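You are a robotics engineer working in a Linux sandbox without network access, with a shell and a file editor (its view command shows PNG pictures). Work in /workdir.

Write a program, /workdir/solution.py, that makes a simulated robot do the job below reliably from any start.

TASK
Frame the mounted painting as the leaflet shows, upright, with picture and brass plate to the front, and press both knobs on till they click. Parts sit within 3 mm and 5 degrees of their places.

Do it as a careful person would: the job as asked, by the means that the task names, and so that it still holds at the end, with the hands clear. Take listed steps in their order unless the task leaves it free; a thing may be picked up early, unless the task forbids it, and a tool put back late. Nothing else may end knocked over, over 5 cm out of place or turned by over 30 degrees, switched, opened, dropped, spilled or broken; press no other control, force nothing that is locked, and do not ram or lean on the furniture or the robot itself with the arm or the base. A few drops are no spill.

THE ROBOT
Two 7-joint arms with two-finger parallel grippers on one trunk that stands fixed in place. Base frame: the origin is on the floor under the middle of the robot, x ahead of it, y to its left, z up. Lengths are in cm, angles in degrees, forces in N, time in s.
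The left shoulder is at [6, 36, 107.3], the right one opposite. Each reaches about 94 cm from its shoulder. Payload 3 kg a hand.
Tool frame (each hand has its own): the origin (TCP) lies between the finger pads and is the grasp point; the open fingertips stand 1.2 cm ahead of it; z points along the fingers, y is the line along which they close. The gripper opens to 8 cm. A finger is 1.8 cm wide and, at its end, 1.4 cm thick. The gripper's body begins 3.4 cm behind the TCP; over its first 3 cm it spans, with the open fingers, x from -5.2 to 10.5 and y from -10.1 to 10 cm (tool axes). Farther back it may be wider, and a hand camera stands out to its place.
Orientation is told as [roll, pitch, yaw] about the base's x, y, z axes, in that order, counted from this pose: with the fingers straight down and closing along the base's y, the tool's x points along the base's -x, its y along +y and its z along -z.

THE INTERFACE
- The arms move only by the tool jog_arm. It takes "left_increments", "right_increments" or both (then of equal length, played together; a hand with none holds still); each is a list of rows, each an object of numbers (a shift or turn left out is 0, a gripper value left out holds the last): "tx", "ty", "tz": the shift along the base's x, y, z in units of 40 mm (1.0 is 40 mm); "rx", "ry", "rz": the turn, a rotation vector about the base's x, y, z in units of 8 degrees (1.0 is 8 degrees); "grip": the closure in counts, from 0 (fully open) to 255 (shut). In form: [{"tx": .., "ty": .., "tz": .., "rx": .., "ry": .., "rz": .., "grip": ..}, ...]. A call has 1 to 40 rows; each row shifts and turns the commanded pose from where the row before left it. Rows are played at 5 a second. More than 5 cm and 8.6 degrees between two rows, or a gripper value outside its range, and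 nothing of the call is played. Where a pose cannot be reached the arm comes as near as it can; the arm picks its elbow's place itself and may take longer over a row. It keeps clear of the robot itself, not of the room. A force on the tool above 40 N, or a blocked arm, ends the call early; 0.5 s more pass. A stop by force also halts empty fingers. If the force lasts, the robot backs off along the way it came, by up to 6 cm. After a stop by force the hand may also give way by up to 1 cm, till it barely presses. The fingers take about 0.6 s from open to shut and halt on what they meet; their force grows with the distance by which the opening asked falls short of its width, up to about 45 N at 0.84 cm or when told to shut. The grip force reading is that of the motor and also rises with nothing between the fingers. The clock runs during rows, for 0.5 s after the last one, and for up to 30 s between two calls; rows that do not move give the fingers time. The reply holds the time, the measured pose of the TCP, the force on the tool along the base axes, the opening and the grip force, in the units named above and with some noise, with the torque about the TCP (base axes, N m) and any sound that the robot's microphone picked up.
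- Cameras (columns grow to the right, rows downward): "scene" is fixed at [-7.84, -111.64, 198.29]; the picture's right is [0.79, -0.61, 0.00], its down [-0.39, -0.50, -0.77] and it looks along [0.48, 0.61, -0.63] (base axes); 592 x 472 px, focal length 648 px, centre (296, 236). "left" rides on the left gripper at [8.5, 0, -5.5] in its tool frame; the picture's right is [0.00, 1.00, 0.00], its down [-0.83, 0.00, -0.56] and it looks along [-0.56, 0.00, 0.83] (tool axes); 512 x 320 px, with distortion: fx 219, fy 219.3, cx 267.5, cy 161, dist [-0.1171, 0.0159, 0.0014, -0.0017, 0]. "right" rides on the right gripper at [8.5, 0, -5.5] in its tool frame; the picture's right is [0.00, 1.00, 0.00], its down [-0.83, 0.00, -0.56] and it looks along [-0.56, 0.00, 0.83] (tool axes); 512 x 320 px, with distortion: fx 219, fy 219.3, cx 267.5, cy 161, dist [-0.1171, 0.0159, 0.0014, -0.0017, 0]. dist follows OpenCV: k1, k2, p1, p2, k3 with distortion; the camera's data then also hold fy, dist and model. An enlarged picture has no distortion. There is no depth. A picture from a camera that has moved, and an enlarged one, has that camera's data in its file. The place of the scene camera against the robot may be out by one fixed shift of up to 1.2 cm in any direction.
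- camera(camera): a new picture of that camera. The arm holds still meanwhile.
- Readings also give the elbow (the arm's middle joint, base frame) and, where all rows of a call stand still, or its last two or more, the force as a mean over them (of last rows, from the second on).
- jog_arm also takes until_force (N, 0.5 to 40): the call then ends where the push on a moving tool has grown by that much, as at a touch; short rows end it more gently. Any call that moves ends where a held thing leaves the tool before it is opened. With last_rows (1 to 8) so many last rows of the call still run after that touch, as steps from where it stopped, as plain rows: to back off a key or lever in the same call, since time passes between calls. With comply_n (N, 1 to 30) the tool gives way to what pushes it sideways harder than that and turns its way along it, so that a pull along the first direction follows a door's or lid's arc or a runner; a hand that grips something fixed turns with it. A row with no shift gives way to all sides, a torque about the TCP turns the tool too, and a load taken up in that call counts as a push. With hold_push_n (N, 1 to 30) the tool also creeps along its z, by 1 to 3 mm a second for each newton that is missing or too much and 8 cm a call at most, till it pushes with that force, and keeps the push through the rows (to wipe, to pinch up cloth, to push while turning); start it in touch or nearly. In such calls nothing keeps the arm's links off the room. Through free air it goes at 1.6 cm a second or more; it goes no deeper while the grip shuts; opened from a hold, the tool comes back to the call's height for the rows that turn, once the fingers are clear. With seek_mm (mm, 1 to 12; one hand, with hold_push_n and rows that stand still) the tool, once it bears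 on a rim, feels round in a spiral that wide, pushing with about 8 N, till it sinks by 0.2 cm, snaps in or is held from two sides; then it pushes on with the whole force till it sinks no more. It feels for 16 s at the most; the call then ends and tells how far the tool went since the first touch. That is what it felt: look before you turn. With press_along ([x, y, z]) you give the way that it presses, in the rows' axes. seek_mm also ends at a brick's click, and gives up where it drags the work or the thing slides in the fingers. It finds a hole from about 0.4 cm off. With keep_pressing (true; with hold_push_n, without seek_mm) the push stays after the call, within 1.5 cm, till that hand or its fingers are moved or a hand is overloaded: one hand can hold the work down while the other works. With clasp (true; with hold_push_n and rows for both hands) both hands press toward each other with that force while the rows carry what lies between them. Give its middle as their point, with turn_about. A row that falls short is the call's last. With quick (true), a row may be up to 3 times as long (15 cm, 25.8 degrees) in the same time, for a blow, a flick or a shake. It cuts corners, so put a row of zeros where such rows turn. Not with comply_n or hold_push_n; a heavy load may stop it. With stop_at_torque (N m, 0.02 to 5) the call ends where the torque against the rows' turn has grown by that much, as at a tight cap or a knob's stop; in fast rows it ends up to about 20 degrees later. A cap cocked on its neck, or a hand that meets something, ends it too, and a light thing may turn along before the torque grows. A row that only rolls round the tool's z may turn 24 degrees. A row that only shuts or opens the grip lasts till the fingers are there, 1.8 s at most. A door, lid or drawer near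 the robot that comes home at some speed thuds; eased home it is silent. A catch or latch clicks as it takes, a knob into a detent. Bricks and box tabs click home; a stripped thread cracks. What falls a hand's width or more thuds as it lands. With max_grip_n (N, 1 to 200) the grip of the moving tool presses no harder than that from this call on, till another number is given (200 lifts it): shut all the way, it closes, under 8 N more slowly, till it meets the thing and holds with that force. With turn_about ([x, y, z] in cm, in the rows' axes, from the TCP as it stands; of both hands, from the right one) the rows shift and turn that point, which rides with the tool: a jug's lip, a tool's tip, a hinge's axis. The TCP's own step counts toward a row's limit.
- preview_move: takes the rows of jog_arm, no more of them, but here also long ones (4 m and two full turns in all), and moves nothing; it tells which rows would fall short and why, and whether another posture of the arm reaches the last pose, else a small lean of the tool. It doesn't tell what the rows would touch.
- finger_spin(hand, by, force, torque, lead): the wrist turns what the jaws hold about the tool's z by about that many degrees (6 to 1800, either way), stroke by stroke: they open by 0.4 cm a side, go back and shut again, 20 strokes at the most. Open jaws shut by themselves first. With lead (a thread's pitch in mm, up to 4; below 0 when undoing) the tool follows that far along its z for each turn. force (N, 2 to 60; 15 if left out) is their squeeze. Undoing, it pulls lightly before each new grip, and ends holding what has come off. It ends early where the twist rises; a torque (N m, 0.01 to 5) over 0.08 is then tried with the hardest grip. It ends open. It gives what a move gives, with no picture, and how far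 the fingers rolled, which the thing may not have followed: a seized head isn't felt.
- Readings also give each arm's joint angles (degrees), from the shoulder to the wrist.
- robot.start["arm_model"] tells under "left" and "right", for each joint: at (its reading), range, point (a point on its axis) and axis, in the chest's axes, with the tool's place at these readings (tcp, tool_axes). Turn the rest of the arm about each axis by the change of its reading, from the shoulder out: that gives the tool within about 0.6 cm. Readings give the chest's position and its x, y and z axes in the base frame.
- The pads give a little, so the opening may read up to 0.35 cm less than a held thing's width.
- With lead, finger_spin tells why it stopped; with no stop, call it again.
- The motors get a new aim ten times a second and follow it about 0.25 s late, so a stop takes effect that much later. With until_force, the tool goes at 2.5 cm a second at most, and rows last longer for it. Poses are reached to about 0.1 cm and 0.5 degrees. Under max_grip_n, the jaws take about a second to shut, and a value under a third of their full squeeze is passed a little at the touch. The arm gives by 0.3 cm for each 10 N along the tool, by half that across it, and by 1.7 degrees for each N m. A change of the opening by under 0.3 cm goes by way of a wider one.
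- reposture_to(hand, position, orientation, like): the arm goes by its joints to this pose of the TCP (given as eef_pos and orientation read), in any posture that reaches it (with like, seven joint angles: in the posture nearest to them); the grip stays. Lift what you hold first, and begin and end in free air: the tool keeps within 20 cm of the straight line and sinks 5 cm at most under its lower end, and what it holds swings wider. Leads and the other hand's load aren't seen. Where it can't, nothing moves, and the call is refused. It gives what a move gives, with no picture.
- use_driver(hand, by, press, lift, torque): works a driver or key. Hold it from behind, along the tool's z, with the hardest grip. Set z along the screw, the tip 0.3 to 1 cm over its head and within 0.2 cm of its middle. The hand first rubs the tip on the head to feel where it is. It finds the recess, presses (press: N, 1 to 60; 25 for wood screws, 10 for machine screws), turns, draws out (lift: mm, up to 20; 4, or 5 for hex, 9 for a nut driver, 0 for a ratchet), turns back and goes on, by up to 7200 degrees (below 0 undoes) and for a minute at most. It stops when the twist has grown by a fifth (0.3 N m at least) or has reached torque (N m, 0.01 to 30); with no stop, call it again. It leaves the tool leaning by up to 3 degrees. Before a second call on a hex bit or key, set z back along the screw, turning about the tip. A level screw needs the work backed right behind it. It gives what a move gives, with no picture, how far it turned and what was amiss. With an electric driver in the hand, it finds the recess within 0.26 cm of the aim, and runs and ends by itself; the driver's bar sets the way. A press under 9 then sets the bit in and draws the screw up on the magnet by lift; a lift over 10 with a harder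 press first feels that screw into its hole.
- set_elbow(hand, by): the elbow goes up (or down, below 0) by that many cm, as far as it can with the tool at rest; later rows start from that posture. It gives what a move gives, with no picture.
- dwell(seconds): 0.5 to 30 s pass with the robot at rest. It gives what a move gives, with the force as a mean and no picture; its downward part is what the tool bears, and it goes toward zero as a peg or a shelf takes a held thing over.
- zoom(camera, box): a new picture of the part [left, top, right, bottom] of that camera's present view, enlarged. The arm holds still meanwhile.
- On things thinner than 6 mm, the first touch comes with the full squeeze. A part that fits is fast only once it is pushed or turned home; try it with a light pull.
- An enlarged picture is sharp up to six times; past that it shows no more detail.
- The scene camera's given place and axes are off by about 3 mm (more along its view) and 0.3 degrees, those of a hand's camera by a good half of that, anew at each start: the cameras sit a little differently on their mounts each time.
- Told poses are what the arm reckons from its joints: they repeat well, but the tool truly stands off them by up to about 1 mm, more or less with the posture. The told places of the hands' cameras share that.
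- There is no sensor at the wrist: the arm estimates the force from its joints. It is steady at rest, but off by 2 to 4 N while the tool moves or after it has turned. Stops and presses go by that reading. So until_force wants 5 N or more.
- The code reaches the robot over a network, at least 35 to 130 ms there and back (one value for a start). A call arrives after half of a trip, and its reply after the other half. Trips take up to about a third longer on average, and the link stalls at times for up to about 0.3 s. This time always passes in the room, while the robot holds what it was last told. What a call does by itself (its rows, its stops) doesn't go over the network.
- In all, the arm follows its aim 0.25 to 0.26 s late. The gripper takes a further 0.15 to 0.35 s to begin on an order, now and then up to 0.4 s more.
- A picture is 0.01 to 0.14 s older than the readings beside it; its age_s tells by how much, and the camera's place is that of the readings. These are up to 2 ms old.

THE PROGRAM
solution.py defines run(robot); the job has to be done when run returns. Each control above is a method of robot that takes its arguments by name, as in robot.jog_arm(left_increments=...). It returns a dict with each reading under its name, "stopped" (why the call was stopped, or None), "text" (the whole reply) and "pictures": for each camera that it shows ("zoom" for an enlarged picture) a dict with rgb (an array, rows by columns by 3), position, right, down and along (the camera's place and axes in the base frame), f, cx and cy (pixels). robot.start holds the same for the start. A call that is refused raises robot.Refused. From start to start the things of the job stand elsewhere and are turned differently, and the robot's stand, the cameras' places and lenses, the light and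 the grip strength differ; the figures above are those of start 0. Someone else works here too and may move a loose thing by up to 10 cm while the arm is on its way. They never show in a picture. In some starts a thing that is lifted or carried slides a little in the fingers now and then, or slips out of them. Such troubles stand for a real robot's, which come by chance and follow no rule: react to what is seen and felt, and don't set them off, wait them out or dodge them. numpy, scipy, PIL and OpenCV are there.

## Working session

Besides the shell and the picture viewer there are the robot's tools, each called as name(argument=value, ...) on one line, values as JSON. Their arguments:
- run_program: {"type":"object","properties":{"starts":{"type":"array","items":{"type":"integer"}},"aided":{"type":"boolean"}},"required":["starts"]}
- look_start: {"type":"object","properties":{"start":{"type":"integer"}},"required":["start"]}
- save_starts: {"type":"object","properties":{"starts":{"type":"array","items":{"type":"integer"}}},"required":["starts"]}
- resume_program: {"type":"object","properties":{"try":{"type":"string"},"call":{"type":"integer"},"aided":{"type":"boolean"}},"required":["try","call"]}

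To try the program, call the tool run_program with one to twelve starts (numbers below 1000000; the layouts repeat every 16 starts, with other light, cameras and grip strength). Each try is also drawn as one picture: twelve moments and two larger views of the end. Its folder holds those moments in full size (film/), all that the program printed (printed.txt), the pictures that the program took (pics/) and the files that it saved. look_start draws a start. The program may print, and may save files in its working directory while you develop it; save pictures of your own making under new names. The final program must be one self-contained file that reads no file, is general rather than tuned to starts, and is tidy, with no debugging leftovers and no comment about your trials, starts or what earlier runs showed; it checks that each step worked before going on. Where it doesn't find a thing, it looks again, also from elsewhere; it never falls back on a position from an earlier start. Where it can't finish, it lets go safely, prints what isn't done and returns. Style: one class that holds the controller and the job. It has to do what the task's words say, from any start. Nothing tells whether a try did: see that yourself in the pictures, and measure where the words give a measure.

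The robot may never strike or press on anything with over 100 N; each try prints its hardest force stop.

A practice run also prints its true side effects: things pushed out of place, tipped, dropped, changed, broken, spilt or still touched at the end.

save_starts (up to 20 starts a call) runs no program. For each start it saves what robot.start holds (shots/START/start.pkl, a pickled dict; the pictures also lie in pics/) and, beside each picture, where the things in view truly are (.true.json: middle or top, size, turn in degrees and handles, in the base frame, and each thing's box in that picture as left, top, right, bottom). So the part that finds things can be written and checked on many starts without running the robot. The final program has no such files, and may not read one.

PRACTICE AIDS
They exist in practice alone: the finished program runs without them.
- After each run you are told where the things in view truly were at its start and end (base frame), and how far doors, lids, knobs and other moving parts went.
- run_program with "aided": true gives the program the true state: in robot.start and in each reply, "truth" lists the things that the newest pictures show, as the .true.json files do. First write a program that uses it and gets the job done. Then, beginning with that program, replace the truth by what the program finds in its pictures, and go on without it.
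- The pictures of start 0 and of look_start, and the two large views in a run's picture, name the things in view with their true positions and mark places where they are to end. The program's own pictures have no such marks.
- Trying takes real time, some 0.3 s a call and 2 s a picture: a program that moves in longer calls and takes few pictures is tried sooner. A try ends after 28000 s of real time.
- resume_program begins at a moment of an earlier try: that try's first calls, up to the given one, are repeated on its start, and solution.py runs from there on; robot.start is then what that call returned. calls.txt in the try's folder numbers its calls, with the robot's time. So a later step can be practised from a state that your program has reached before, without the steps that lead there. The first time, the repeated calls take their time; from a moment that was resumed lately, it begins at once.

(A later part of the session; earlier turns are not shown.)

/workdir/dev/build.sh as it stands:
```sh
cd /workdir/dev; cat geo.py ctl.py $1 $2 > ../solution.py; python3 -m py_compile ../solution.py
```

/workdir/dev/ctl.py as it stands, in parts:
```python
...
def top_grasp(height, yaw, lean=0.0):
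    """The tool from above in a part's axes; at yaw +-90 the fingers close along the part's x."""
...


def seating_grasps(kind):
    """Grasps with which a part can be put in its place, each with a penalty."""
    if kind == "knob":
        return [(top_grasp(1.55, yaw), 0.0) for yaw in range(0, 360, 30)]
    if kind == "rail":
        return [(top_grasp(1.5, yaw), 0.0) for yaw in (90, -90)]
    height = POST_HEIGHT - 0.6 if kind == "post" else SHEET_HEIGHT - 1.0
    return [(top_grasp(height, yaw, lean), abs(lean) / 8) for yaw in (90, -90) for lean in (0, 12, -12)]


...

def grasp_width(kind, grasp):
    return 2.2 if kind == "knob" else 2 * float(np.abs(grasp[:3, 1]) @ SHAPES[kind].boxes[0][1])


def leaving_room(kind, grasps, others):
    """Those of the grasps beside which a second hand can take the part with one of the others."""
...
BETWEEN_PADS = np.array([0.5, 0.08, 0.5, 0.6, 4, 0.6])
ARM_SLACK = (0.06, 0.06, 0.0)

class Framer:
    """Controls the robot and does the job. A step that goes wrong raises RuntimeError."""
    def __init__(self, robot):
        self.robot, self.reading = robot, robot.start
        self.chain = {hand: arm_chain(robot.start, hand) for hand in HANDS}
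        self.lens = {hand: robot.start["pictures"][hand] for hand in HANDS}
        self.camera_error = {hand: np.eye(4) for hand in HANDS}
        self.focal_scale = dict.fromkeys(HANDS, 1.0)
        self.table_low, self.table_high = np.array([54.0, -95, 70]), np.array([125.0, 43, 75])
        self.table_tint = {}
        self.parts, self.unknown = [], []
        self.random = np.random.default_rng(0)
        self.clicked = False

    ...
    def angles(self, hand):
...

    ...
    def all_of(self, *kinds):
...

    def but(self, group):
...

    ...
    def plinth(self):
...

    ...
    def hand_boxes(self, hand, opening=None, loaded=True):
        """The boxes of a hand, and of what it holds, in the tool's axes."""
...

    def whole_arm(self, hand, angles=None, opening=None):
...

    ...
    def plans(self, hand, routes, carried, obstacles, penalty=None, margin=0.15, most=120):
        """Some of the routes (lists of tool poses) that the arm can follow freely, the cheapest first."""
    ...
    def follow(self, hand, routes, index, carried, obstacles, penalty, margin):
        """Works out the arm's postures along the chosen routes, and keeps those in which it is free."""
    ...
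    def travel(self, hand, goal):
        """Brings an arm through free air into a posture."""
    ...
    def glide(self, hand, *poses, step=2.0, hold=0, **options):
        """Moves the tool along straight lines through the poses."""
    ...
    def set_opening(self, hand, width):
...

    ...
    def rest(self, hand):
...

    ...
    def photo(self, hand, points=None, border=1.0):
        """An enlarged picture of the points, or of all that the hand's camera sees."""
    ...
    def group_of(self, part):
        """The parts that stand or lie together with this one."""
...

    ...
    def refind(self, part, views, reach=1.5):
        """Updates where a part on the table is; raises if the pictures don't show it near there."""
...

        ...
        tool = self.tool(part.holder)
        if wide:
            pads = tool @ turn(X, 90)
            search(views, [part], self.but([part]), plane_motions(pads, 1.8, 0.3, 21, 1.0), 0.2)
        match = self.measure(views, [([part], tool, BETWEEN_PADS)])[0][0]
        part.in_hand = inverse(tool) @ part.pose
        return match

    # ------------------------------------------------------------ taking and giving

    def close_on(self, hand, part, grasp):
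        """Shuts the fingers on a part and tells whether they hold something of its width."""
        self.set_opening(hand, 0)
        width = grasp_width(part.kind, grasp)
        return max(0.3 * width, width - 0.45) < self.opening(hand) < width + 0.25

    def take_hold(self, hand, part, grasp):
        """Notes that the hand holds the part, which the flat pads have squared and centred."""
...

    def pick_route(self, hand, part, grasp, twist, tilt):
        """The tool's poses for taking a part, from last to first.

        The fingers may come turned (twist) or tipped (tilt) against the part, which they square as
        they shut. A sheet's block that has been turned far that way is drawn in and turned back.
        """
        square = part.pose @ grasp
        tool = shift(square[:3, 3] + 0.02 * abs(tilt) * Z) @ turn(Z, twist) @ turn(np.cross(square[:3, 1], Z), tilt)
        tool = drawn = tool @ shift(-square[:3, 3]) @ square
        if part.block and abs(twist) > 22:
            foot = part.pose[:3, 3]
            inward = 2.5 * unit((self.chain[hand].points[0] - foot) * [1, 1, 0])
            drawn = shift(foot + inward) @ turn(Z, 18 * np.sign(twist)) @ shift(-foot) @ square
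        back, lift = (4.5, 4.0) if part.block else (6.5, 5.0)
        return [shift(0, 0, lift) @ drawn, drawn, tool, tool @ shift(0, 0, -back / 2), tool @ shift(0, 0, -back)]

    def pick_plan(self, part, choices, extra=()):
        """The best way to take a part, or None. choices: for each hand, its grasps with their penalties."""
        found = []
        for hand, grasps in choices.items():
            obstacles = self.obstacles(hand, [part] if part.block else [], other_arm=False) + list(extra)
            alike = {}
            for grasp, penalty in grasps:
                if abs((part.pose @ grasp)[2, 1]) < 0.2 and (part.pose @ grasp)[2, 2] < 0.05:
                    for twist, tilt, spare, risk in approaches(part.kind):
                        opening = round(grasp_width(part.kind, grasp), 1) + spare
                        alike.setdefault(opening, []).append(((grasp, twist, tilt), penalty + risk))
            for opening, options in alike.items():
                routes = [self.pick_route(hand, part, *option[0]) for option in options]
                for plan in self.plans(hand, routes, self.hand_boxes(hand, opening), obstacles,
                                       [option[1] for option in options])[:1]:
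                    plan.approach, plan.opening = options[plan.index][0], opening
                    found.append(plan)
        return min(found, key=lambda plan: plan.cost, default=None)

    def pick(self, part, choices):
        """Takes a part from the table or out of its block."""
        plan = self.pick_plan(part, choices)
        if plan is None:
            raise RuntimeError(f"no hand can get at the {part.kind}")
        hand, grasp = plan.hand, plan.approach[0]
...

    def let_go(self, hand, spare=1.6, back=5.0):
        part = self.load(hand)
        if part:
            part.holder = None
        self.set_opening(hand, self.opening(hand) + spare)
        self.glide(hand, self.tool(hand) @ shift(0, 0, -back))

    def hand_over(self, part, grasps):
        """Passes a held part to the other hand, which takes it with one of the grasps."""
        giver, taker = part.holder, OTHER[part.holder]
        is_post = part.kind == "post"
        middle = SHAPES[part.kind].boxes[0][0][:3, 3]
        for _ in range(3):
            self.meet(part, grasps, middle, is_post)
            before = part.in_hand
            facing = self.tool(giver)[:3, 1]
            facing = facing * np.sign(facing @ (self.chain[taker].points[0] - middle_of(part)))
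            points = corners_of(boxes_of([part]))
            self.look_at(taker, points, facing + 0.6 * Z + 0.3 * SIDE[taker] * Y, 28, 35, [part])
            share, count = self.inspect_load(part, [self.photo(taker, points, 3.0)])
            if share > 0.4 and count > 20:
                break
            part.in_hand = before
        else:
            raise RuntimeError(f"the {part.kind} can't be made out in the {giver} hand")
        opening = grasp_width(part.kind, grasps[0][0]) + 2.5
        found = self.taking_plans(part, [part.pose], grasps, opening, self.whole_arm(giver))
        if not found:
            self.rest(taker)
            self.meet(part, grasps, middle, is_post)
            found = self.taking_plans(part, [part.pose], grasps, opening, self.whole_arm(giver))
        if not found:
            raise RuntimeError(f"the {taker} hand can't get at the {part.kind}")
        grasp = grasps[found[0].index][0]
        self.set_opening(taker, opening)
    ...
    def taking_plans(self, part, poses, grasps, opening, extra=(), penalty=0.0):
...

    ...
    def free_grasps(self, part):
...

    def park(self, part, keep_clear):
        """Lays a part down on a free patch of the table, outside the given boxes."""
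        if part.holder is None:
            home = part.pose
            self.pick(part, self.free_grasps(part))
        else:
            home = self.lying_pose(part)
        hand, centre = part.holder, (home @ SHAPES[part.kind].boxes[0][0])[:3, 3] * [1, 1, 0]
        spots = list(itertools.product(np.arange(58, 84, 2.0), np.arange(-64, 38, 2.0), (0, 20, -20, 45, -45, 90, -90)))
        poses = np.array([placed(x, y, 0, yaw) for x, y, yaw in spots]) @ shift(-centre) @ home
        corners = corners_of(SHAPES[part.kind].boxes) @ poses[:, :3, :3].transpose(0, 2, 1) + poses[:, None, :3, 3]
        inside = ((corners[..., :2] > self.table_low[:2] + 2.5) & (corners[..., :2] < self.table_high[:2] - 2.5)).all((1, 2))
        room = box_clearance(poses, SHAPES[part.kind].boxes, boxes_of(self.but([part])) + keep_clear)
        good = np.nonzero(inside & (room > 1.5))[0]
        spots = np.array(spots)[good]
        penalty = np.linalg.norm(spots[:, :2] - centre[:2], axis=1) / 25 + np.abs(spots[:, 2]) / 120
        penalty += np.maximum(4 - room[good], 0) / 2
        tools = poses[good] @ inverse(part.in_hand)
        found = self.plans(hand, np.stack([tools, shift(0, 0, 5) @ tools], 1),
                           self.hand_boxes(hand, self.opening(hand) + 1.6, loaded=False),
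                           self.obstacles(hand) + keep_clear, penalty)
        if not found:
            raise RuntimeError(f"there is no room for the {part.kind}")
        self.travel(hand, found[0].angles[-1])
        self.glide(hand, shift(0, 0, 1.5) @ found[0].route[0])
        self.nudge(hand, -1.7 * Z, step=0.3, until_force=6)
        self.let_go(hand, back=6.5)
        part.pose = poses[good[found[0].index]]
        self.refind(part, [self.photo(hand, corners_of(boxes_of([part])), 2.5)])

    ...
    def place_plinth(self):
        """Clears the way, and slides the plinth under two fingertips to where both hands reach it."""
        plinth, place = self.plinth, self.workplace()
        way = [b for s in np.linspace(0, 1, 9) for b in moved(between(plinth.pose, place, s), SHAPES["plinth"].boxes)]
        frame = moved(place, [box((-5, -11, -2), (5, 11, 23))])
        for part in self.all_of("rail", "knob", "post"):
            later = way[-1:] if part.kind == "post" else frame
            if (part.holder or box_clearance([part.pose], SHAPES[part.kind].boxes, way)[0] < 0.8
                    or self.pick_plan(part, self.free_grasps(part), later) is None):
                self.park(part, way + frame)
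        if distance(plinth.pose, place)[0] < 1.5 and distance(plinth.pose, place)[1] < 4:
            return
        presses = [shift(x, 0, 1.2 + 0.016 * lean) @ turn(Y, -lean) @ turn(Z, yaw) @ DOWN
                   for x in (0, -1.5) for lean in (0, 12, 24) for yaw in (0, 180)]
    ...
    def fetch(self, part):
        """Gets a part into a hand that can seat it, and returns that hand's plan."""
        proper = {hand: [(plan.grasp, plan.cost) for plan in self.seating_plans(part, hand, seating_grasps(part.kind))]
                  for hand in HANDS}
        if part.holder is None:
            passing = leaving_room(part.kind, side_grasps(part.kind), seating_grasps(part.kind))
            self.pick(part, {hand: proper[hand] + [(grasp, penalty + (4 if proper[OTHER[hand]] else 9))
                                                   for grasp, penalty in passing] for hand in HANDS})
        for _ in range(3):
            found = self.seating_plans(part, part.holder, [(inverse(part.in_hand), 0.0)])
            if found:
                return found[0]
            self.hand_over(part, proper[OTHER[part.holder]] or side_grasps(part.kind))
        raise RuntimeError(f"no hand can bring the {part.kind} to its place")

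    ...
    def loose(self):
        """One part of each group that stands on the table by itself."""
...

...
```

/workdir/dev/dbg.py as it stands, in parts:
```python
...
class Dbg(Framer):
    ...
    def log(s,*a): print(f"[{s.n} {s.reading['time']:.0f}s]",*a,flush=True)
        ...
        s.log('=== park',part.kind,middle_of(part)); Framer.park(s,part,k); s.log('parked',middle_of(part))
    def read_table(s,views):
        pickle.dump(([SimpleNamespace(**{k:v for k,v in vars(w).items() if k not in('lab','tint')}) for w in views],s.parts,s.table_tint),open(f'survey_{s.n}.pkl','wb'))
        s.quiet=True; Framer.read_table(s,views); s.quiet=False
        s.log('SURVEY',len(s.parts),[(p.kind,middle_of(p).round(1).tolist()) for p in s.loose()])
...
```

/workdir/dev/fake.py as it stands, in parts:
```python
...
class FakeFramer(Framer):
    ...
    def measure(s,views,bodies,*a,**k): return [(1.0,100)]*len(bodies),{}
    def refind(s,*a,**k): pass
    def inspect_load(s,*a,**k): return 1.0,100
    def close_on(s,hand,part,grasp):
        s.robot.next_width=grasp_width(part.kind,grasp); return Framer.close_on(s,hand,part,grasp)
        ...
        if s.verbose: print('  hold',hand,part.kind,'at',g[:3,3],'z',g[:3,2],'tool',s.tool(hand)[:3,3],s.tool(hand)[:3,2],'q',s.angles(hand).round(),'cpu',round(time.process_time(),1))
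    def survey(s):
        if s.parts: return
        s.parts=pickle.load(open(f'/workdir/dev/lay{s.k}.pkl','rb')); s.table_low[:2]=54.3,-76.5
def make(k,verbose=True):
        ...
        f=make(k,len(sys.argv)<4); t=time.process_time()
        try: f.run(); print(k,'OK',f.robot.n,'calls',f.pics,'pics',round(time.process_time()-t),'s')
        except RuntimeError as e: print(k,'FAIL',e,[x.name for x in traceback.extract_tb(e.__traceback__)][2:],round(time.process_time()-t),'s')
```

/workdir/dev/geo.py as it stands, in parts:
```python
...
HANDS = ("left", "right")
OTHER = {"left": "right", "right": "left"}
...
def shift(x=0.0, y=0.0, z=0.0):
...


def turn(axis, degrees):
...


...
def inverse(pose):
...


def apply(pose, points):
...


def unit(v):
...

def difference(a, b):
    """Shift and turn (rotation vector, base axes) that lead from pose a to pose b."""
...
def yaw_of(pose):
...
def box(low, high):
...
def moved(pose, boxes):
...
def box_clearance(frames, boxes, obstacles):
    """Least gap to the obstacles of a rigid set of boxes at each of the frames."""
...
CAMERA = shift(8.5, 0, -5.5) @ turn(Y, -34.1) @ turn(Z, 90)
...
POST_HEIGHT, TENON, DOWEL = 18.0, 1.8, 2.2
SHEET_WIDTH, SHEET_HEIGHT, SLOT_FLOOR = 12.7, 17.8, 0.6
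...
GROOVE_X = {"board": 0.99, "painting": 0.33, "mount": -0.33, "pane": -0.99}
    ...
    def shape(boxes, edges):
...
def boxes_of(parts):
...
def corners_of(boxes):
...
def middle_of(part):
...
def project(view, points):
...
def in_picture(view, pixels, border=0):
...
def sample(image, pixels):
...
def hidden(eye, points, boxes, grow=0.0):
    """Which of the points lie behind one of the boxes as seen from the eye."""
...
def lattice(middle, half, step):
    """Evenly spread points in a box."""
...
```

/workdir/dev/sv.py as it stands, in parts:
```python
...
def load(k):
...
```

```bash
cd /workdir/dev; export OMP_NUM_THREADS=1 OPENBLAS_NUM_THREADS=1
python3 - <<'E'
s=open('ctl.py').read()
# grasps
a=s.index('    height = POST_HEIGHT - 0.6 if kind'); b=s.index('def grasp_width')
s=s[:a]+'''    height, offsets = (POST_HEIGHT - 0.6, [0]) if kind == "post" else (SHEET_HEIGHT - 1.0, [0, 3, -3])
    return [(shift(0, y, 0) @ top_grasp(height, yaw, lean), abs(lean) / 8 + abs(y) / 4)
            for y in offsets for yaw in (90, -90) for lean in (0, 12, -12)]


def side_grasps(kind):
    """Grasps that leave the top of a post or sheet free for the other hand."""
    if kind == "post":
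        return [(shift(0, 0, z) @ turn(Z, face) @ top_grasp(0, yaw, 90 + lean) @ shift(0, 0, -0.45),
                 abs(z - 8.5) / 4 + abs(lean) / 25)
                for z in (1.5, 3.5, 5.5, 7, 8.5, 10.5, 12.5) for face in (0, 90, 180, 270)
                for yaw in (90, -90) for lean in (0, 15, -15, 30, -30)]
    if kind in GROOVE_X:
        return [(shift(0, side * (SHEET_WIDTH / 2 - 1.4), 0) @ top_grasp(z, yaw, -side * lean), abs(z - 9) / 8)
                for side in (1, -1) for z in (6, 9, 12, 15) for yaw in (90, -90) for lean in (30, 45, 60, 75, 90)]
    return []


def approaches(kind):
    """How the open fingers may come to a part: twist, tilt, spare opening, and the risk in that."""
    if kind in GROOVE_X:
        return [(0, tilt, 3.0 if tilt < 30 else 4.0, tilt / 12) for tilt in range(0, 43, 6)]
    twists, tilts = (0,) if kind == "knob" else (0, 12, -12), (0,) if kind == "rail" else (0, 10, -10)
    return [(twist, tilt, spare, abs(twist) / 8 + abs(tilt) / 4 + 0.8 * (spare < 2))
            for twist in twists for tilt in tilts for spare in (1.0, 2.0)]


def about(point, spin):
    return shift(point) @ spin @ shift(-np.asarray(point, float))


def sliding_way(start, end):
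    """Poses that take a sheet with its block across the table: it turns, slides face first and turns again."""
    step, spin = difference(start, end)
    swing = 0.0
    if np.linalg.norm(step) > 0.8:
        swing = (np.degrees(np.arctan2(step[1], step[0])) - yaw_of(start) - spin[2] / 2 + 90) % 180 - 90 + spin[2] / 2
    turned = start @ turn(Z, swing)
    return [start @ turn(Z, swing / 2), turned, shift(step / 2) @ turned, shift(step) @ turned, end]


'''+s[b:]
a=s.index('    def pick_route'); b=s.index('    def let_go')
s=s[:a]+'''    def pick_route(self, hand, part, grasp, twist, tilt):
        """The tool's poses up to where the fingers shut, and those that follow.

        Fingers that come twisted or tilted against a part square it as they shut. A sheet beyond
        the reach of an upright hand is hooked by its top edge and leaned over, block and all.
        """
        square = part.pose @ grasp
        if not part.block:
            spin = turn(Z, twist) @ turn(np.cross(square[:3, 1], Z), tilt)
            tool = shift(0, 0, 0.02 * abs(tilt)) @ about(square[:3, 3], spin) @ square
            return [tool @ shift(0, 0, -6.5), tool @ shift(0, 0, -3.2), tool], [shift(0, 0, 5) @ tool]
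        near = np.sign(part.pose[:3, 0] @ (self.chain[hand].points[0] - part.pose[:3, 3]))
        coming = []
        for share in (0, 0.5, 1):
            pose = part.pose @ about((3 * near, 0, -SLOT_FLOOR), turn(Y, near * share * 0.55 * tilt))
            skew = (1 - share) * tilt
            coming.append(pose @ about(SHEET_HEIGHT * Z, turn(Y, near * skew))
                          @ shift(0.022 * near * skew, 0, -0.01 * skew) @ grasp)
        way = sliding_way(pose, self.bound[part.kind]) if part.kind in self.bound else [pose]
        going = [pose @ grasp for pose in way + [way[-1] @ shift(0, 0, 4.5)]]
        return [coming[0] @ shift(0, 0, -back) for back in (5.5, 3.2)] + coming, going

    def pick_plan(self, part, choices, extra=(), ignore=()):
        """The best way to take a part, or None. choices: for each hand, its grasps with their penalties."""
        found = []
        for hand, grasps in choices.items():
            obstacles = self.obstacles(hand, list(ignore) + ([part] if part.block else []), other_arm=False) + list(extra)
            alike = {}
            for grasp, penalty in grasps:
                if abs((part.pose @ grasp)[2, 1]) < 0.2 and (part.pose @ grasp)[2, 2] < 0.05:
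                    for twist, tilt, spare, risk in approaches(part.kind)[:1 if part.kind in self.bound else None]:
                        opening = round(grasp_width(part.kind, grasp), 1) + spare
                        alike.setdefault(opening, []).append(((grasp, twist, tilt), penalty + risk))
            for opening, options in alike.items():
                routes = [sum(self.pick_route(hand, part, *option[0]), [])[::-1] for option in options]
                for plan in self.plans(hand, routes, self.hand_boxes(hand, opening), obstacles,
                                       [option[1] for option in options])[:1]:
                    plan.approach, plan.opening = options[plan.index][0], opening
                    found.append(plan)
        return min(found, key=lambda plan: plan.cost, default=None)

    def make_way(self, part, choices):
        """A plan for taking a part; what would be in the arm's way is first moved aside."""
        plan = self.pick_plan(part, choices)
        movable = [other for other in self.loose() if other is not part and other.kind in MOVABLE]
        free = self.pick_plan(part, choices, ignore=[member for other in movable for member in self.group_of(other)])
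        if free and (plan is None or plan.cost > free.cost + 2.0):
            swept = [b for angles in free.angles for b in self.whole_arm(free.hand, angles, free.opening)]
            for other in movable:
                if box_clearance([np.eye(4)], boxes_of(self.group_of(other)), swept)[0] < 1.0:
                    (self.slide_aside if other.block else self.park)(other, swept + self.frame_room())
            plan = self.pick_plan(part, choices)
        return plan

    def grip(self, part, plan):
        """Shuts the fingers on a part on the table or in its block; returns the pose that lifts it."""
        if plan is None:
            raise RuntimeError(f"no hand can get at the {part.kind}")
        hand, grasp, block = plan.hand, plan.approach[0], part.block
        self.rest(OTHER[hand])
        self.set_opening(hand, plan.opening)
        self.travel(hand, plan.angles[-1])
        self.refind(part, [self.photo(hand, corners_of(boxes_of(self.group_of(part))), 2.5)])
        coming, going = self.pick_route(hand, part, *plan.approach)
        self.glide(hand, *coming[:2])
        if self.glide(hand, *coming[2:], step=0.5, until_force=9)["stopped"] or not self.close_on(hand, part, grasp):
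            self.set_opening(hand, plan.opening)
            self.glide(hand, *coming[2::-1], step=0.8)
            raise RuntimeError(f"the fingers missed the {part.kind}")
        before, part.pose = part.pose, coming[-1] @ inverse(grasp)
        self.take_hold(hand, part, grasp)
        if part.kind in self.bound:
            self.glide(hand, *going[:-1], step=0.8)
            block.pose = self.bound.pop(part.kind) @ inverse(before) @ block.pose
        return going[-1]

    def pick(self, part, plan):
        lifted = self.grip(part, plan)
        part.block = None
        self.glide(plan.hand, lifted, step=0.6)

'''+s[b:]
a=s.index('    def park(self'); 
s=s[:a]+'''    def frame_room(self, place=None):
        """The space that the finished frame takes, with room for the hands that work on it."""
        return moved(self.plinth.pose if place is None else place, [box((-5, -11, -2), (5, 11, 23))])

    def slide_aside(self, sheet, keep_clear):
        """Slides a sheet with its block out of the given boxes; it is slid back when it is taken."""
        home, group = self.bound.get(sheet.kind, sheet.pose), self.group_of(sheet)
        boxes, others = moved(inverse(sheet.pose), boxes_of(group)), boxes_of(self.but(group))
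        moves = sorted(itertools.product(range(-90, 91, 10), range(-24, 25, 2)), key=lambda m: abs(m[0]) / 6 + abs(m[1]))
        for swing, length in moves:
            end = sheet.pose @ turn(Z, swing) @ shift(length)
            foot = corners_of(moved(end, boxes[1:]))[:, :2]
            if ((foot > self.table_low[:2] + 1) & (foot < self.table_high[:2] - 1)).all() \\
                    and box_clearance([end], boxes, keep_clear)[0] > 2.0 \\
                    and box_clearance(sliding_way(sheet.pose, end), boxes, others).min() > 0.8:
                self.bound[sheet.kind] = end
                try:
                    plan = self.pick_plan(sheet, self.free_grasps(sheet))
                    if plan:
                        self.grip(sheet, plan)
                        self.let_go(plan.hand, 2.5)
                        return
                finally:
                    self.bound[sheet.kind] = home
        raise RuntimeError(f"there is no room for the {sheet.kind}")

'''+s[a:]
s=s.replace("self.pick(part, self.free_grasps(part))","self.pick(part, self.pick_plan(part, self.free_grasps(part)))")
s=s.replace('''        frame = moved(place, [box((-5, -11, -2), (5, 11, 23))])
''','''        frame = self.frame_room(place)
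''')
s=s.replace('''            passing = leaving_room(part.kind, side_grasps(part.kind), seating_grasps(part.kind))
            self.pick(part, {hand: proper[hand] + [(grasp, penalty + (4 if proper[OTHER[hand]] else 9))
                                                   for grasp, penalty in passing] for hand in HANDS})
''','''            passing = leaving_room("post", side_grasps("post"), seating_grasps("post")) if part.kind == "post" else []
            self.pick(part, self.make_way(part, {hand: proper[hand] + [(grasp, penalty + 5 * (not proper[OTHER[hand]]))
                                                                       for grasp, penalty in passing] for hand in HANDS}))
''')
s=s.replace("        self.parts, self.unknown = [], []\n","        self.parts, self.unknown = [], []\n        self.bound = {}\n")
s=s.replace("ARM_SLACK = ",'MOVABLE = ("post", "rail", "knob", *GROOVE_X)\nARM_SLACK = ')
open('ctl.py','w').write(s)
f=open('fake.py').read()
f=f.replace("    def survey(s):","""    def slide_aside(s,p,k):
        a=p.pose; Framer.slide_aside(s,p,k); s.notes.append(f'slide {p.kind} {difference(a,p.pose)[0][:2].round()} {difference(a,p.pose)[1][2]:.0f}')
    def park(s,p,k):
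        Framer.park(s,p,k); s.notes.append(f'park {p.kind} {middle_of(p)[:2].round()}')
    def pick(s,p,plan):
        Framer.pick(s,p,plan)
        if any(plan.approach[1:]): s.notes.append(f'{p.kind} {plan.hand[0]} {plan.approach[1:]} y{plan.approach[0][1,3]:.0f} c{plan.cost:.1f}')
    def survey(s):""").replace("f.k=k;","f.k=k; f.notes=[];").replace("round(time.process_time()-t),'s')","round(time.process_time()-t),'s','; '.join(f.notes))")
open('fake.py','w').write(f)
E
python3 -c "import fake"; (python3 fake.py 0 1 2 3 4 5 6 7 > /tmp/f0.txt 2>&1 & python3 fake.py 8 9 10 11 12 13 14 15 > /tmp/f1.txt 2>&1; wait); cat /tmp/f0.txt /tmp/f1.txt
```

```text
0 OK 345 calls 76 pics 20 s park rail [ 62. -64.]; park post [66. 26.]; park knob [ 58. -30.]; park knob [ 58. -36.]; slide pane [-0.  0.] 20; slide mount [-4. -0.] 0; board l (0, 30) y0 c3.8; painting r (0, 6) y0 c1.3
1 OK 323 calls 75 pics 18 s park rail [ 64. -50.]; park post [ 68. -64.]; park knob [ 60. -28.]; park knob [ 58. -42.]; slide mount [-5. -3.] 0; board l (0, 24) y0 c2.9; painting r (0, 30) y0 c3.3
2 OK 352 calls 77 pics 20 s park rail [ 60. -32.]; park post [ 66. -62.]; park knob [ 58. -64.]; park knob [ 78. -64.]; slide pane [ 1. -2.] -50; slide painting [2. 0.] -10; slide pane [1. 4.] -30; board l (0, 30) y0 c3.5
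3 OK 356 calls 76 pics 19 s park rail [ 72. -62.]; park post [70. 26.]; park knob [ 60. -26.]; park knob [ 58. -30.]; slide pane [ 1. -6.] -40; slide mount [-6.  1.] -20; board l (0, 30) y3 c4.2; painting r (0, 6) y0 c1.4
4 OK 327 calls 74 pics 22 s park rail [ 60. -32.]; park post [60. 20.]; park knob [ 66. -42.]; park knob [ 68. -36.]; board l (0, 30) y0 c6.1; painting r (0, 6) y0 c2.3
5 OK 317 calls 74 pics 19 s park rail [ 60. -46.]; park post [58. 20.]; park knob [ 68. -40.]; park knob [ 58. -26.]; board l (0, 24) y0 c3.2; painting r (0, 12) y0 c2.0; pane r (0, 6) y0 c1.5
6 OK 323 calls 74 pics 25 s park rail [ 62. -50.]; park post [58. 16.]; park knob [ 58. -32.]; park knob [ 66. -42.]; board l (0, 18) y3 c3.2; painting r (0, 36) y-3 c5.2
7 OK 323 calls 74 pics 18 s park rail [60. 20.]; park post [ 82. -46.]; park knob [ 58. -30.]; park knob [ 82. -38.]; board l (0, 12) y3 c3.0; painting r (0, 30) y0 c4.1
8 OK 332 calls 75 pics 20 s park rail [ 76. -60.]; park post [ 68. -62.]; park knob [ 60. -26.]; park knob [ 58. -54.]; slide pane [ 0. -2.] -50; board l (0, 12) y3 c2.7
9 OK 317 calls 74 pics 20 s park rail [ 60. -32.]; park post [ 66. -64.]; park knob [ 66. -36.]; park knob [58. 16.]; board l (0, 30) y0 c3.4; painting r (0, 6) y0 c1.1
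10 OK 312 calls 74 pics 19 s park rail [ 60. -34.]; park post [ 66. -58.]; park knob [ 68. -40.]; park knob [ 66. -46.]; board l (0, 42) y0 c6.7; painting r (0, 12) y0 c1.7; mount r (0, 6) y0 c0.8
11 OK 325 calls 74 pics 19 s park rail [60. 20.]; park post [ 58. -58.]; park knob [ 60. -26.]; park knob [ 58. -40.]; board l (0, 24) y3 c3.7; painting r (0, 18) y0 c2.4
12 OK 330 calls 74 pics 19 s park rail [60. 20.]; park post [ 78. -62.]; park knob [ 60. -36.]; park knob [ 58. -54.]; board l (0, 42) y0 c5.2; painting r (0, 12) y0 c1.9
13 OK 345 calls 76 pics 19 s park rail [ 62. -46.]; park post [ 76. -60.]; park knob [ 60. -30.]; park knob [ 58. -36.]; slide pane [-4. -5.] 30; slide pane [4. 5.] -0; board l (0, 12) y0 c2.2; painting r (0, 12) y0 c2.0
14 OK 341 calls 75 pics 19 s park rail [ 60. -52.]; park post [68. 24.]; park knob [ 58. -36.]; park knob [ 68. -64.]; slide pane [-2. -3.] 30; painting r (0, 36) y0 c4.2
15 OK 327 calls 75 pics 18 s park rail [ 60. -46.]; park post [ 66. -60.]; park knob [ 70. -38.]; park knob [58. 18.]; slide mount [2. 3.] 20; board l (0, 42) y3 c5.5; painting r (0, 6) y0 c1.2
```

```bash
cd /workdir/dev; export OMP_NUM_THREADS=1 OPENBLAS_NUM_THREADS=1; cat > grv.py <<'E'
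from sv import *
FACE=lattice(shift(0,1.1,9),(1.25,0,8),0.05)[:,0,::8]
def ribbing(f,part,pose,views):
    out=[]
    pts=apply(pose,FACE)
    for v in views:
        eye=v.pose[:3,3]
        facing=unit(eye-pts.mean((0,1)))@pose[:3,1]
        px=project(v,pts)
        t=unit(px[25,-1]-px[25,0]); d=px[-1,20]-px[0,20]; period=abs(d[0]*t[1]-d[1]*t[0])*0.66/2.5
        if facing<0.15: continue
        shown=(in_picture(v,px)&~hidden(eye,pts.reshape(-1,3),boxes_of([p for p in f.but([part]) if p.kind!='pane'])+v.robot,0.2).reshape(pts.shape[:2])).all(0)
        if shown.sum()<10: continue
        prof=np.log(sample(v.rgb.astype(np.float32).sum(-1)+20,px)[:,shown]).mean(1)
        x=FACE[:,0,0]; prof=prof-np.polyval(np.polyfit(x,prof,2),x)
        amp=abs((prof*np.hanning(len(x)+2)[1:-1]*np.exp(2j*np.pi*x/0.66)).mean())*4
        out.append((round(float(period),1),round(float(amp),3)))
    return out
for k in range(16):
    views,T=load(k); f=make(k); f.survey()
    for p in f.all_of('post'):
        print(k,middle_of(p).round(),p.pose[:3,1].round(),'| +',ribbing(f,p,p.pose,views),'| -',ribbing(f,p,p.pose@turn(Z,180),views))
E
python3 grv.py
```

```text
0 [82. -0. 77.] [0. 1. 0.] | + [(1.5, 0.006), (0.7, 0.001)] | - [(1.6, 0.007), (1.8, 0.008), (2.4, 0.094)]
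0 [ 76. -33.  77.] [ 0.  1. -0.] | + [(2.1, 0.009), (2.1, 0.007), (2.6, 0.002), (0.7, 0.0)] | - [(2.0, 0.044)]
1 [70.  3. 77.] [0. 1. 0.] | + [(1.3, 0.007)] | - [(2.2, 0.04), (1.6, 0.009), (2.4, 0.154)]
1 [ 71. -37.  77.] [ 0.  1. -0.] | + [(2.3, 0.006), (2.1, 0.004), (2.7, 0.0), (0.8, 0.005), (0.7, 0.001)] | - [(2.0, 0.081)]
2 [76. -2. 77.] [-0.  1. -0.] | + [(1.7, 0.006), (1.3, 0.002)] | - [(1.3, 0.005), (1.6, 0.009), (2.5, 0.224)]
2 [ 78. -33.  77.] [ 0.  1. -0.] | + [(2.1, 0.005), (2.1, 0.007), (2.4, 0.002)] | - [(2.0, 0.111)]
3 [71.  3. 77.] [-0.  1.  0.] | + [(1.6, 0.001), (1.1, 0.002)] | - [(1.7, 0.01), (1.9, 0.033), (2.6, 0.305)]
3 [ 76. -33.  77.] [ 0.  1. -0.] | + [(2.1, 0.006), (2.1, 0.005), (2.6, 0.002), (0.7, 0.002)] | - [(2.0, 0.112)]
4 [ 76. -31.  77.] [ 0.  1. -0.] | + [(1.9, 0.005), (2.1, 0.004), (2.4, 0.009)] | - [(2.1, 0.057)]
4 [74. -1. 77.] [0. 1. 0.] | + [(1.7, 0.01), (1.2, 0.003)] | - [(1.5, 0.006), (1.6, 0.017), (2.5, 0.121)]
5 [ 69. -34.  77.] [ 0.  1. -0.] | + [(2.0, 0.011), (2.0, 0.011), (2.5, 0.011)] | - [(2.1, 0.067)]
5 [76. -1. 77.] [ 0.  1. -0.] | + [(1.6, 0.012), (1.1, 0.001)] | - [(1.4, 0.004), (1.7, 0.019), (2.5, 0.143)]
6 [ 74. -36.  77.] [ 0.  1. -0.] | + [(2.3, 0.016), (2.2, 0.01), (2.7, 0.022), (0.9, 0.003), (0.6, 0.0)] | - [(2.0, 0.122)]
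6 [76. -1. 77.] [ 0.  1. -0.] | + [(1.7, 0.007), (1.2, 0.005)] | - [(1.4, 0.025), (1.7, 0.027), (2.5, 0.314)]
7 [76. -1. 77.] [-0.  1. -0.] | + [(1.7, 0.006), (1.2, 0.001)] | - [(1.4, 0.005), (1.7, 0.021), (2.5, 0.136)]
7 [ 70. -34.  77.] [-0.  1. -0.] | + [(2.1, 0.002), (2.1, 0.003), (2.8, 0.002), (1.2, 0.002)] | - [(2.0, 0.076)]
8 [77. -1. 77.] [-0.  1.  0.] | + [(1.7, 0.006), (1.1, 0.002)] | - [(1.4, 0.009), (1.7, 0.016), (2.4, 0.328)]
8 [ 70. -31.  77.] [-0.  1. -0.] | + [(2.0, 0.005), (2.1, 0.011), (2.7, 0.004), (0.7, 0.002)] | - [(2.2, 0.138)]
9 [67.  1. 77.] [0. 1. 0.] | + [(1.6, 0.005), (0.9, 0.002)] | - [(1.9, 0.008), (1.7, 0.013), (2.6, 0.112)]
9 [ 75. -30.  77.] [ 0.  1. -0.] | + [(1.9, 0.002), (2.1, 0.006), (2.5, 0.015)] | - [(2.1, 0.056)]
10 [ 77. -33.  77.] [-0.  1. -0.] | + [(2.1, 0.024), (2.1, 0.019), (2.5, 0.006), (0.8, 0.001)] | - [(2.0, 0.055)]
10 [72. -1. 77.] [0. 1. 0.] | + [(1.5, 0.012)] | - [(1.9, 0.01), (1.6, 0.007), (2.5, 0.09)]
11 [76. -1. 77.] [-0.  1.  0.] | + [(1.7, 0.005), (1.2, 0.0)] | - [(1.5, 0.004), (1.7, 0.006), (2.5, 0.068)]
11 [ 69. -34.  77.] [-0.  1. -0.] | + [(2.2, 0.006), (2.2, 0.004), (2.8, 0.002), (0.9, 0.001)] | - [(2.1, 0.039)]
12 [68.  2. 77.] [-0.  1.  0.] | + [(1.6, 0.023), (1.6, 0.017)] | - [(1.3, 0.022), (1.8, 0.05), (2.6, 0.318)]
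12 [ 69. -30.  77.] [ 0.  1. -0.] | + [(1.9, 0.029), (2.1, 0.031), (2.6, 0.032)] | - [(2.2, 0.2)]
13 [ 76. -33.  77.] [ 0.  1. -0.] | + [(2.1, 0.004), (2.1, 0.012), (2.6, 0.026), (0.7, 0.001)] | - [(2.0, 0.031)]
13 [68.  0. 77.] [-0.  1.  0.] | + [(1.6, 0.006), (1.3, 0.009)] | - [(1.6, 0.005), (1.7, 0.01), (2.6, 0.143)]
14 [75. -1. 77.] [0. 1. 0.] | + [(1.6, 0.002), (1.2, 0.003)] | - [(1.5, 0.005), (1.7, 0.006), (2.5, 0.084)]
14 [ 71. -32.  77.] [ 0.  1. -0.] | + [(2.0, 0.009), (2.1, 0.011), (2.5, 0.006)] | - [(2.2, 0.025)]
15 [74.  4. 77.] [-0.  1.  0.] | + [(1.6, 0.042), (1.0, 0.003)] | - [(1.7, 0.005), (2.0, 0.005), (2.5, 0.033)]
15 [ 68. -32.  77.] [-0.  1. -0.] | + [(2.0, 0.009), (2.1, 0.017), (2.8, 0.033), (0.8, 0.0)] | - [(2.2, 0.01)]
```

```bash
cd /workdir/dev; export OMP_NUM_THREADS=1 OPENBLAS_NUM_THREADS=1; python3 - <<'E'
s=open('ctl.py').read()
s=s.replace('''    # ------------------------------------------------------------ taking and giving
''','''    def ribbing(self, post, hand):
        """How strongly the side of a post that faces a hand's camera is striped like its grooves."""
        side = np.sign(apply(inverse(post.pose), (self.tool(hand) @ CAMERA)[:3, 3])[1])
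        face = apply(post.pose, GROOVED_FACE * [1, side, 1])
        view = self.photo(hand, face.reshape(-1, 3))
        pixels = project(view, face)
        covered = hidden(view.pose[:3, 3], face.reshape(-1, 3), view.robot, 0.3).reshape(face.shape[:2])
        shown = (in_picture(view, pixels) & ~covered).all(0)
        if shown.sum() < 5:
            raise RuntimeError("the post's side can't be seen")
        across = GROOVED_FACE[:, 0, 0]
        profile = np.log(sample(view.rgb.sum(-1).astype(np.float32) + 20, pixels)[:, shown]).mean(1)
        profile = (profile - np.polyval(np.polyfit(across, profile, 2), across)) * np.hanning(len(across))
        return side, 4 * abs((profile * np.exp(2j * np.pi * across / 0.66)).mean())

    def find_grooves(self, post, hand):
        side, strength = self.ribbing(post, hand)
        if (strength > 0.08) != (side > 0):
            post.pose, post.in_hand = post.pose @ turn(Z, 180), post.in_hand @ turn(Z, 180)

    # ------------------------------------------------------------ taking and giving
''')
s=s.replace('''            facing = facing * np.sign(facing @ (self.chain[taker].points[0] - middle_of(part)))
''','''            facing = facing * np.sign(facing @ (self.chain[taker].points[0] - middle_of(part)))
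            if is_post and abs(part.in_hand[1, 1]) < 0.7:
                facing = self.tool(giver)[:3, 2]
''')
s=s.replace('''        opening = grasp_width(part.kind, grasps[0][0]) + 2.5
        found = self.taking_plans(part, [part.pose]''','''        if is_post:
            self.find_grooves(part, taker)
        opening = grasp_width(part.kind, grasps[0][0]) + 2.5
        found = self.taking_plans(part, [part.pose]''')
s=s.replace("PLATE = ","GROOVED_FACE = lattice(shift(0, 1.1, 13), (1.25, 0, 4), 0.05)[:, 0, ::5]\nPLATE = ")
s=s.replace("plan.cost > free.cost + 2.0","plan.cost > free.cost + 2.5")
open('ctl.py','w').write(s)
f=open('fake.py').read()
f=f.replace("    def refind(s,*a,**k): pass","    def refind(s,*a,**k): pass\n    def find_grooves(s,p,h):\n        if not hasattr(p,'fl'): p.fl=1; p.pose,p.in_hand=p.pose@turn(Z,180),p.in_hand@turn(Z,180)")
open('fake.py','w').write(f)
d=open('dbg.py').read()
d=d.replace("    def read_table(s,views):","""    def ribbing(s,*a):
        r=Framer.ribbing(s,*a); s.log('  ribbing',r); return r
    def slide_aside(s,p,k):
        s.log('=== slide',p.kind,middle_of(p)); Framer.slide_aside(s,p,k); s.log('slid',middle_of(p),yaw_of(p.pose))
    def grip(s,p,plan):
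        if plan: s.log('  grip',p.kind,plan.hand,plan.approach[1:],plan.approach[0][:3,3],round(plan.cost,1))
        return Framer.grip(s,p,plan)
    def read_table(s,views):""")
open('dbg.py','w').write(d)
E
python3 fake.py 5 8 1 | cut -c1-300; sh build.sh dbg.py
```

```text
5 OK 317 calls 74 pics 19 s park rail [ 60. -46.]; park post [58. 20.]; park knob [ 68. -40.]; park knob [ 58. -26.]; board l (0, 24) y0 c3.1; painting r (0, 12) y0 c2.0; pane r (0, 6) y0 c1.5
8 OK 333 calls 75 pics 20 s park rail [ 76. -60.]; park post [ 68. -62.]; park knob [ 60. -26.]; park knob [ 58. -54.]; slide pane [ 0. -2.] -50; board l (0, 12) y3 c2.6
1 OK 322 calls 75 pics 20 s park rail [ 64. -50.]; park post [ 68. -64.]; park knob [ 60. -28.]; park knob [ 58. -42.]; slide mount [-5. -3.] 0; board l (0, 24) y0 c2.9; painting r (0, 30) y0 c3.3
```

run_program(starts=[5,8], aided=true)

```text
start 5: the program ran to its end; ended at 63 s after 31 calls; force stops 0; side effects: none; picture: runs/012_start5/film.png
truly, at the start (base frame, cm): frame plinth middle [80.0, -16.2, 76.2], turned -81.0 degrees; grooved post middle [75.9, -0.7, 76.6], turned -90.0 degrees; grooved post middle [69.5, -34.0, 76.6], turned -110.0 degrees; clear pane middle [82.1, -56.3, 84.5], turned -61.0 degrees; window mount middle [76.6, 24.7, 84.5], turned -116.0 degrees; mounted painting middle [87.6, -42.7, 84.5], turned -108.0 degrees; backing board middle [86.5, 7.3, 84.5], turned -88.0 degrees; top rail middle [60.2, -13.2, 75.7], turned -98.0 degrees; brass knob middle [67.1, -13.0, 76.1], turned -73.0 degrees; brass knob middle [67.5, -21.1, 76.1], turned -71.0 degrees; slotted block middle [76.4, 24.8, 76.3], turned -116.0 degrees; slotted block middle [87.5, -42.7, 76.3], turned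 -108.0 degrees; slotted block middle [86.3, 7.3, 76.3], turned -88.0 degrees; slotted block middle [82.2, -56.2, 76.3], turned -61.0 degrees
truly, at the end (base frame, cm): frame plinth middle [80.0, -16.2, 76.2], turned -81.0 degrees; grooved post middle [75.9, -0.7, 76.6], turned -90.0 degrees; grooved post middle [69.5, -34.0, 76.6], turned -110.0 degrees; clear pane middle [82.1, -56.3, 84.5], turned -61.0 degrees; window mount middle [76.6, 24.7, 84.5], turned -116.0 degrees; mounted painting middle [87.6, -42.7, 84.5], turned -108.0 degrees; backing board middle [86.5, 7.3, 84.5], turned -88.0 degrees; top rail middle [60.1, -13.1, 75.7], turned -99.0 degrees; brass knob middle [67.1, -13.0, 76.1], turned -73.0 degrees; brass knob middle [67.5, -21.1, 76.1], turned -71.0 degrees; slotted block middle [86.3, 7.3, 76.3], turned -88.0 degrees; slotted block middle [87.5, -42.7, 76.3], turned -108.0 degrees; slotted block middle [76.4, 24.8, 76.3], turned -116.0 degrees
[23 37s] SURVEY 15 [('leaflet', [106.0, -5.1, 88.2]), ('plinth', [79.9, -16.2, 76.2]), ('pane', [82.3, -56.2, 84.5]), ('board', [86.4, 7.3, 84.5]), ('mount', [76.5, 24.6, 84.5]), ('painting', [87.6, -42.7, 84.5]), ('rail', [60.1, -13.3, 75.7]), ('post', [75.7, -0.7, 76.6]), ('post', [69.3, -33.9, 76.6]), ('knob', [67.1, -13.0, 76.1]), ('knob', [67.6, -21.1, 76.1])]
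[23 37s] === park rail [ 60.14 -13.28  75.7 ]
[23 37s]   grip rail right (0, 0) [0.  0.  1.5] 0.2
[27 56s]   fit m0027_001_rail [('rail', 0.98, 118, array([ 0.05, -0.07, -0.  , -0.  ,  0.  , -0.38]))] 
[27 56s]   match rail 0.84 misfit 0.62
[29 59s]     jog right {'until_force': 9} [60.3, -13.39, 76.56] F [1.4, 0.8, 0.7] w 5.59 []
[30 60s] hold right rail at [-0.   -0.03  1.58] z [ 0.  0. -1.] w 3.53 tool [ 60.31 -13.4   76.58] q [ 18.  36.   4. 117.  -5.  26. -56.]
[31 63s]     jog right {} [60.19, -13.26, 81.48] F [-1.1, 1.2, -1.5] w 0.0 ['stopped in row 9 (right hand): the held thing left the tool; the commanded pose is now the measured one']
[31 63s] Traceback (most recent call last):
  File "solution.py", line 1661, in run
    try: d.run()
         ~~~~~^^
  File "solution.py", line 1436, in run
    self.place_plinth()
    ~~~~~~~~~~~~~~~~~^^
  File "solution.py", line 1292, in place_plinth
    self.park(part, way + frame)
    ~~~~~~~~~^^^^^^^^^^^^^^^^^^^
  File "solution.py", line 1643, in park
    s.log('=== park',part.kind,middle_of(part)); Framer.park(s,part,k); s.log('parked',middle_of(part))
                                                 ~~~~~~~~~~~^^^^^^^^^^
  File "solution.py", line 1247, in park
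    self.pick(part, self.pick_plan(part, self.free_grasps(part)))
    ~~~~~~~~~^^^^^^^^^^^^^^^^^^^^^^^^^^^^^^^^^^^^^^^^^^^^^^^^^^^^
  File "solution.py", line 1123, in pick
    self.glide(plan.hand, lifted, step=0.6)
    ~~~~~~~~~~^^^^^^^^^^^^^^^^^^^^^^^^^^^^^
  File "solution.py", line 860, in glide
    self.check_loads()
    ~~~~~~~~~~~~~~~~^^
  File "solution.py", line 721, in check_loads
    raise RuntimeError(f"the {part.kind} slipped out of the {hand} hand")
RuntimeError: the rail slipped out of the right hand

start 8: the program ran to its end; ended at 216 s after 127 calls; force stops 0; side effects: none; picture: runs/012_start8/film.png
truly, at the start (base frame, cm): frame plinth middle [79.6, -14.7, 76.2], turned -106.0 degrees; grooved post middle [77.2, -0.6, 76.6], turned -89.0 degrees; grooved post middle [70.0, -30.9, 76.6], turned -87.0 degrees; clear pane middle [65.1, -42.4, 84.5], turned -126.0 degrees; window mount middle [66.5, 22.0, 84.5], turned -88.0 degrees; mounted painting middle [82.5, -43.1, 84.5], turned -92.0 degrees; backing board middle [84.8, 8.9, 84.5], turned -66.0 degrees; top rail middle [60.1, -17.3, 75.7], turned -92.0 degrees; brass knob middle [67.9, -8.2, 76.1], turned -119.0 degrees; brass knob middle [68.1, -15.3, 76.1], turned -82.0 degrees; slotted block middle [66.4, 22.0, 76.3], turned -88.0 degrees; slotted block middle [65.3, -42.4, 76.3], turned -126.0 degrees; slotted block middle [84.7, 8.8, 76.3], turned -66.0 degrees; slotted block middle [82.4, -43.1, 76.3], turned -92.0 degrees
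truly, at the end (base frame, cm): frame plinth middle [64.4, -6.3, 76.2], turned -91.0 degrees; grooved post middle [68.0, -62.1, 76.6], turned 0.0 degrees; grooved post middle [70.0, -30.9, 76.6], turned -87.0 degrees; clear pane middle [65.1, -42.4, 84.5], turned -126.0 degrees; window mount middle [66.5, 22.0, 84.5], turned -88.0 degrees; mounted painting middle [82.5, -43.1, 84.5], turned -92.0 degrees; backing board middle [84.8, 8.9, 84.5], turned -66.0 degrees; top rail middle [76.1, -60.2, 75.7], turned -92.0 degrees; brass knob middle [58.0, -25.9, 76.1], turned -29.0 degrees; brass knob middle [58.0, -54.0, 76.1], turned -81.0 degrees; slotted block middle [65.3, -42.4, 76.3], turned -126.0 degrees; slotted block middle [82.4, -43.1, 76.3], turned -92.0 degrees; framing leaflet middle [103.4, -25.3, 88.3], turned -90.0 degrees
313, array([ 0.05, -0.02, -0.08, -0.02, -0.  , -0.11]))] {'left': array([ 0.05,  0.02, -0.3 , -0.19, -0.19,  0.15,  0.52]), 'right': array([ 0.16,  0.06, -0.26,  0.11, -0.2 , -0.05,  0.21])}
[124 210s] STATE 124 cpu 24
[124 210s] === install post
[124 210s] === slide pane [ 65.1  -42.23  84.5 ]
[124 210s]   grip pane right (0, 0) [ 0.   0.  16.8] 0.2
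[127 216s]   fit m0127_012_pane [('pane', 0.99, 113, array([ 0.03,  0.04, -0.  , -0.14, -0.19,  0.11]))] 
[127 216s]   match pane 0.24 misfit 2.62
[127 216s] Traceback (most recent call last):
  File "solution.py", line 1661, in run
    try: d.run()
         ~~~~~^^
  File "solution.py", line 1440, in run
    self.install(part)
    ~~~~~~~~~~~~^^^^^^
  File "solution.py", line 1641, in install
    s.save(f'{s.n}'); s.log('=== install',part.kind); Framer.install(s,part)
                                                      ~~~~~~~~~~~~~~^^^^^^^^
  File "solution.py", line 1396, in install
    plan = self.fetch(part)
  File "solution.py", line 1365, in fetch
    self.pick(part, self.make_way(part, {hand: proper[hand] + [(grasp, penalty + 5 * (not proper[OTHER[hand]]))
                    ~~~~~~~~~~~~~^^^^^^^^^^^^^^^^^^^^^^^^^^^^^^^^^^^^^^^^^^^^^^^^^^^^^^^^^^^^^^^^^^^^^^^^^^^^^^
                                                               for grasp, penalty in passing] for hand in HANDS}))
                                                               ^^^^^^^^^^^^^^^^^^^^^^^^^^^^^^^^^^^^^^^^^^^^^^^^^^
  File "solution.py", line 1094, in make_way
    (self.slide_aside if other.block else self.park)(other, swept + self.frame_room())
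    ~~~~~~~~~~~~~~~~~~~~~~~~~~~~~~~~~~~~~~~~~~~~~~~~^^^^^^^^^^^^^^^^^^^^^^^^^^^^^^^^^^
  File "solution.py", line 1647, in slide_aside
    s.log('=== slide',p.kind,middle_of(p)); Framer.slide_aside(s,p,k); s.log('slid',middle_of(p),yaw_of(p.pose))
                                            ~~~~~~~~~~~~~~~~~~^^^^^^^
  File "solution.py", line 1236, in slide_aside
    self.grip(sheet, plan)
    ~~~~~~~~~^^^^^^^^^^^^^
  File "solution.py", line 1650, in grip
    return Framer.grip(s,p,plan)
           ~~~~~~~~~~~^^^^^^^^^^
  File "solution.py", line 1106, in grip
    self.refind(part, [self.photo(hand, corners_of(boxes_of(self.group_of(part))), 2.5)])
    ~~~~~~~~~~~^^^^^^^^^^^^^^^^^^^^^^^^^^^^^^^^^^^^^^^^^^^^^^^^^^^^^^^^^^^^^^^^^^^^^^^^^^
  File "solution.py", line 978, in refind
    raise RuntimeError(f"the {part.kind} is not where it was")
RuntimeError: the pane is not where it was
```

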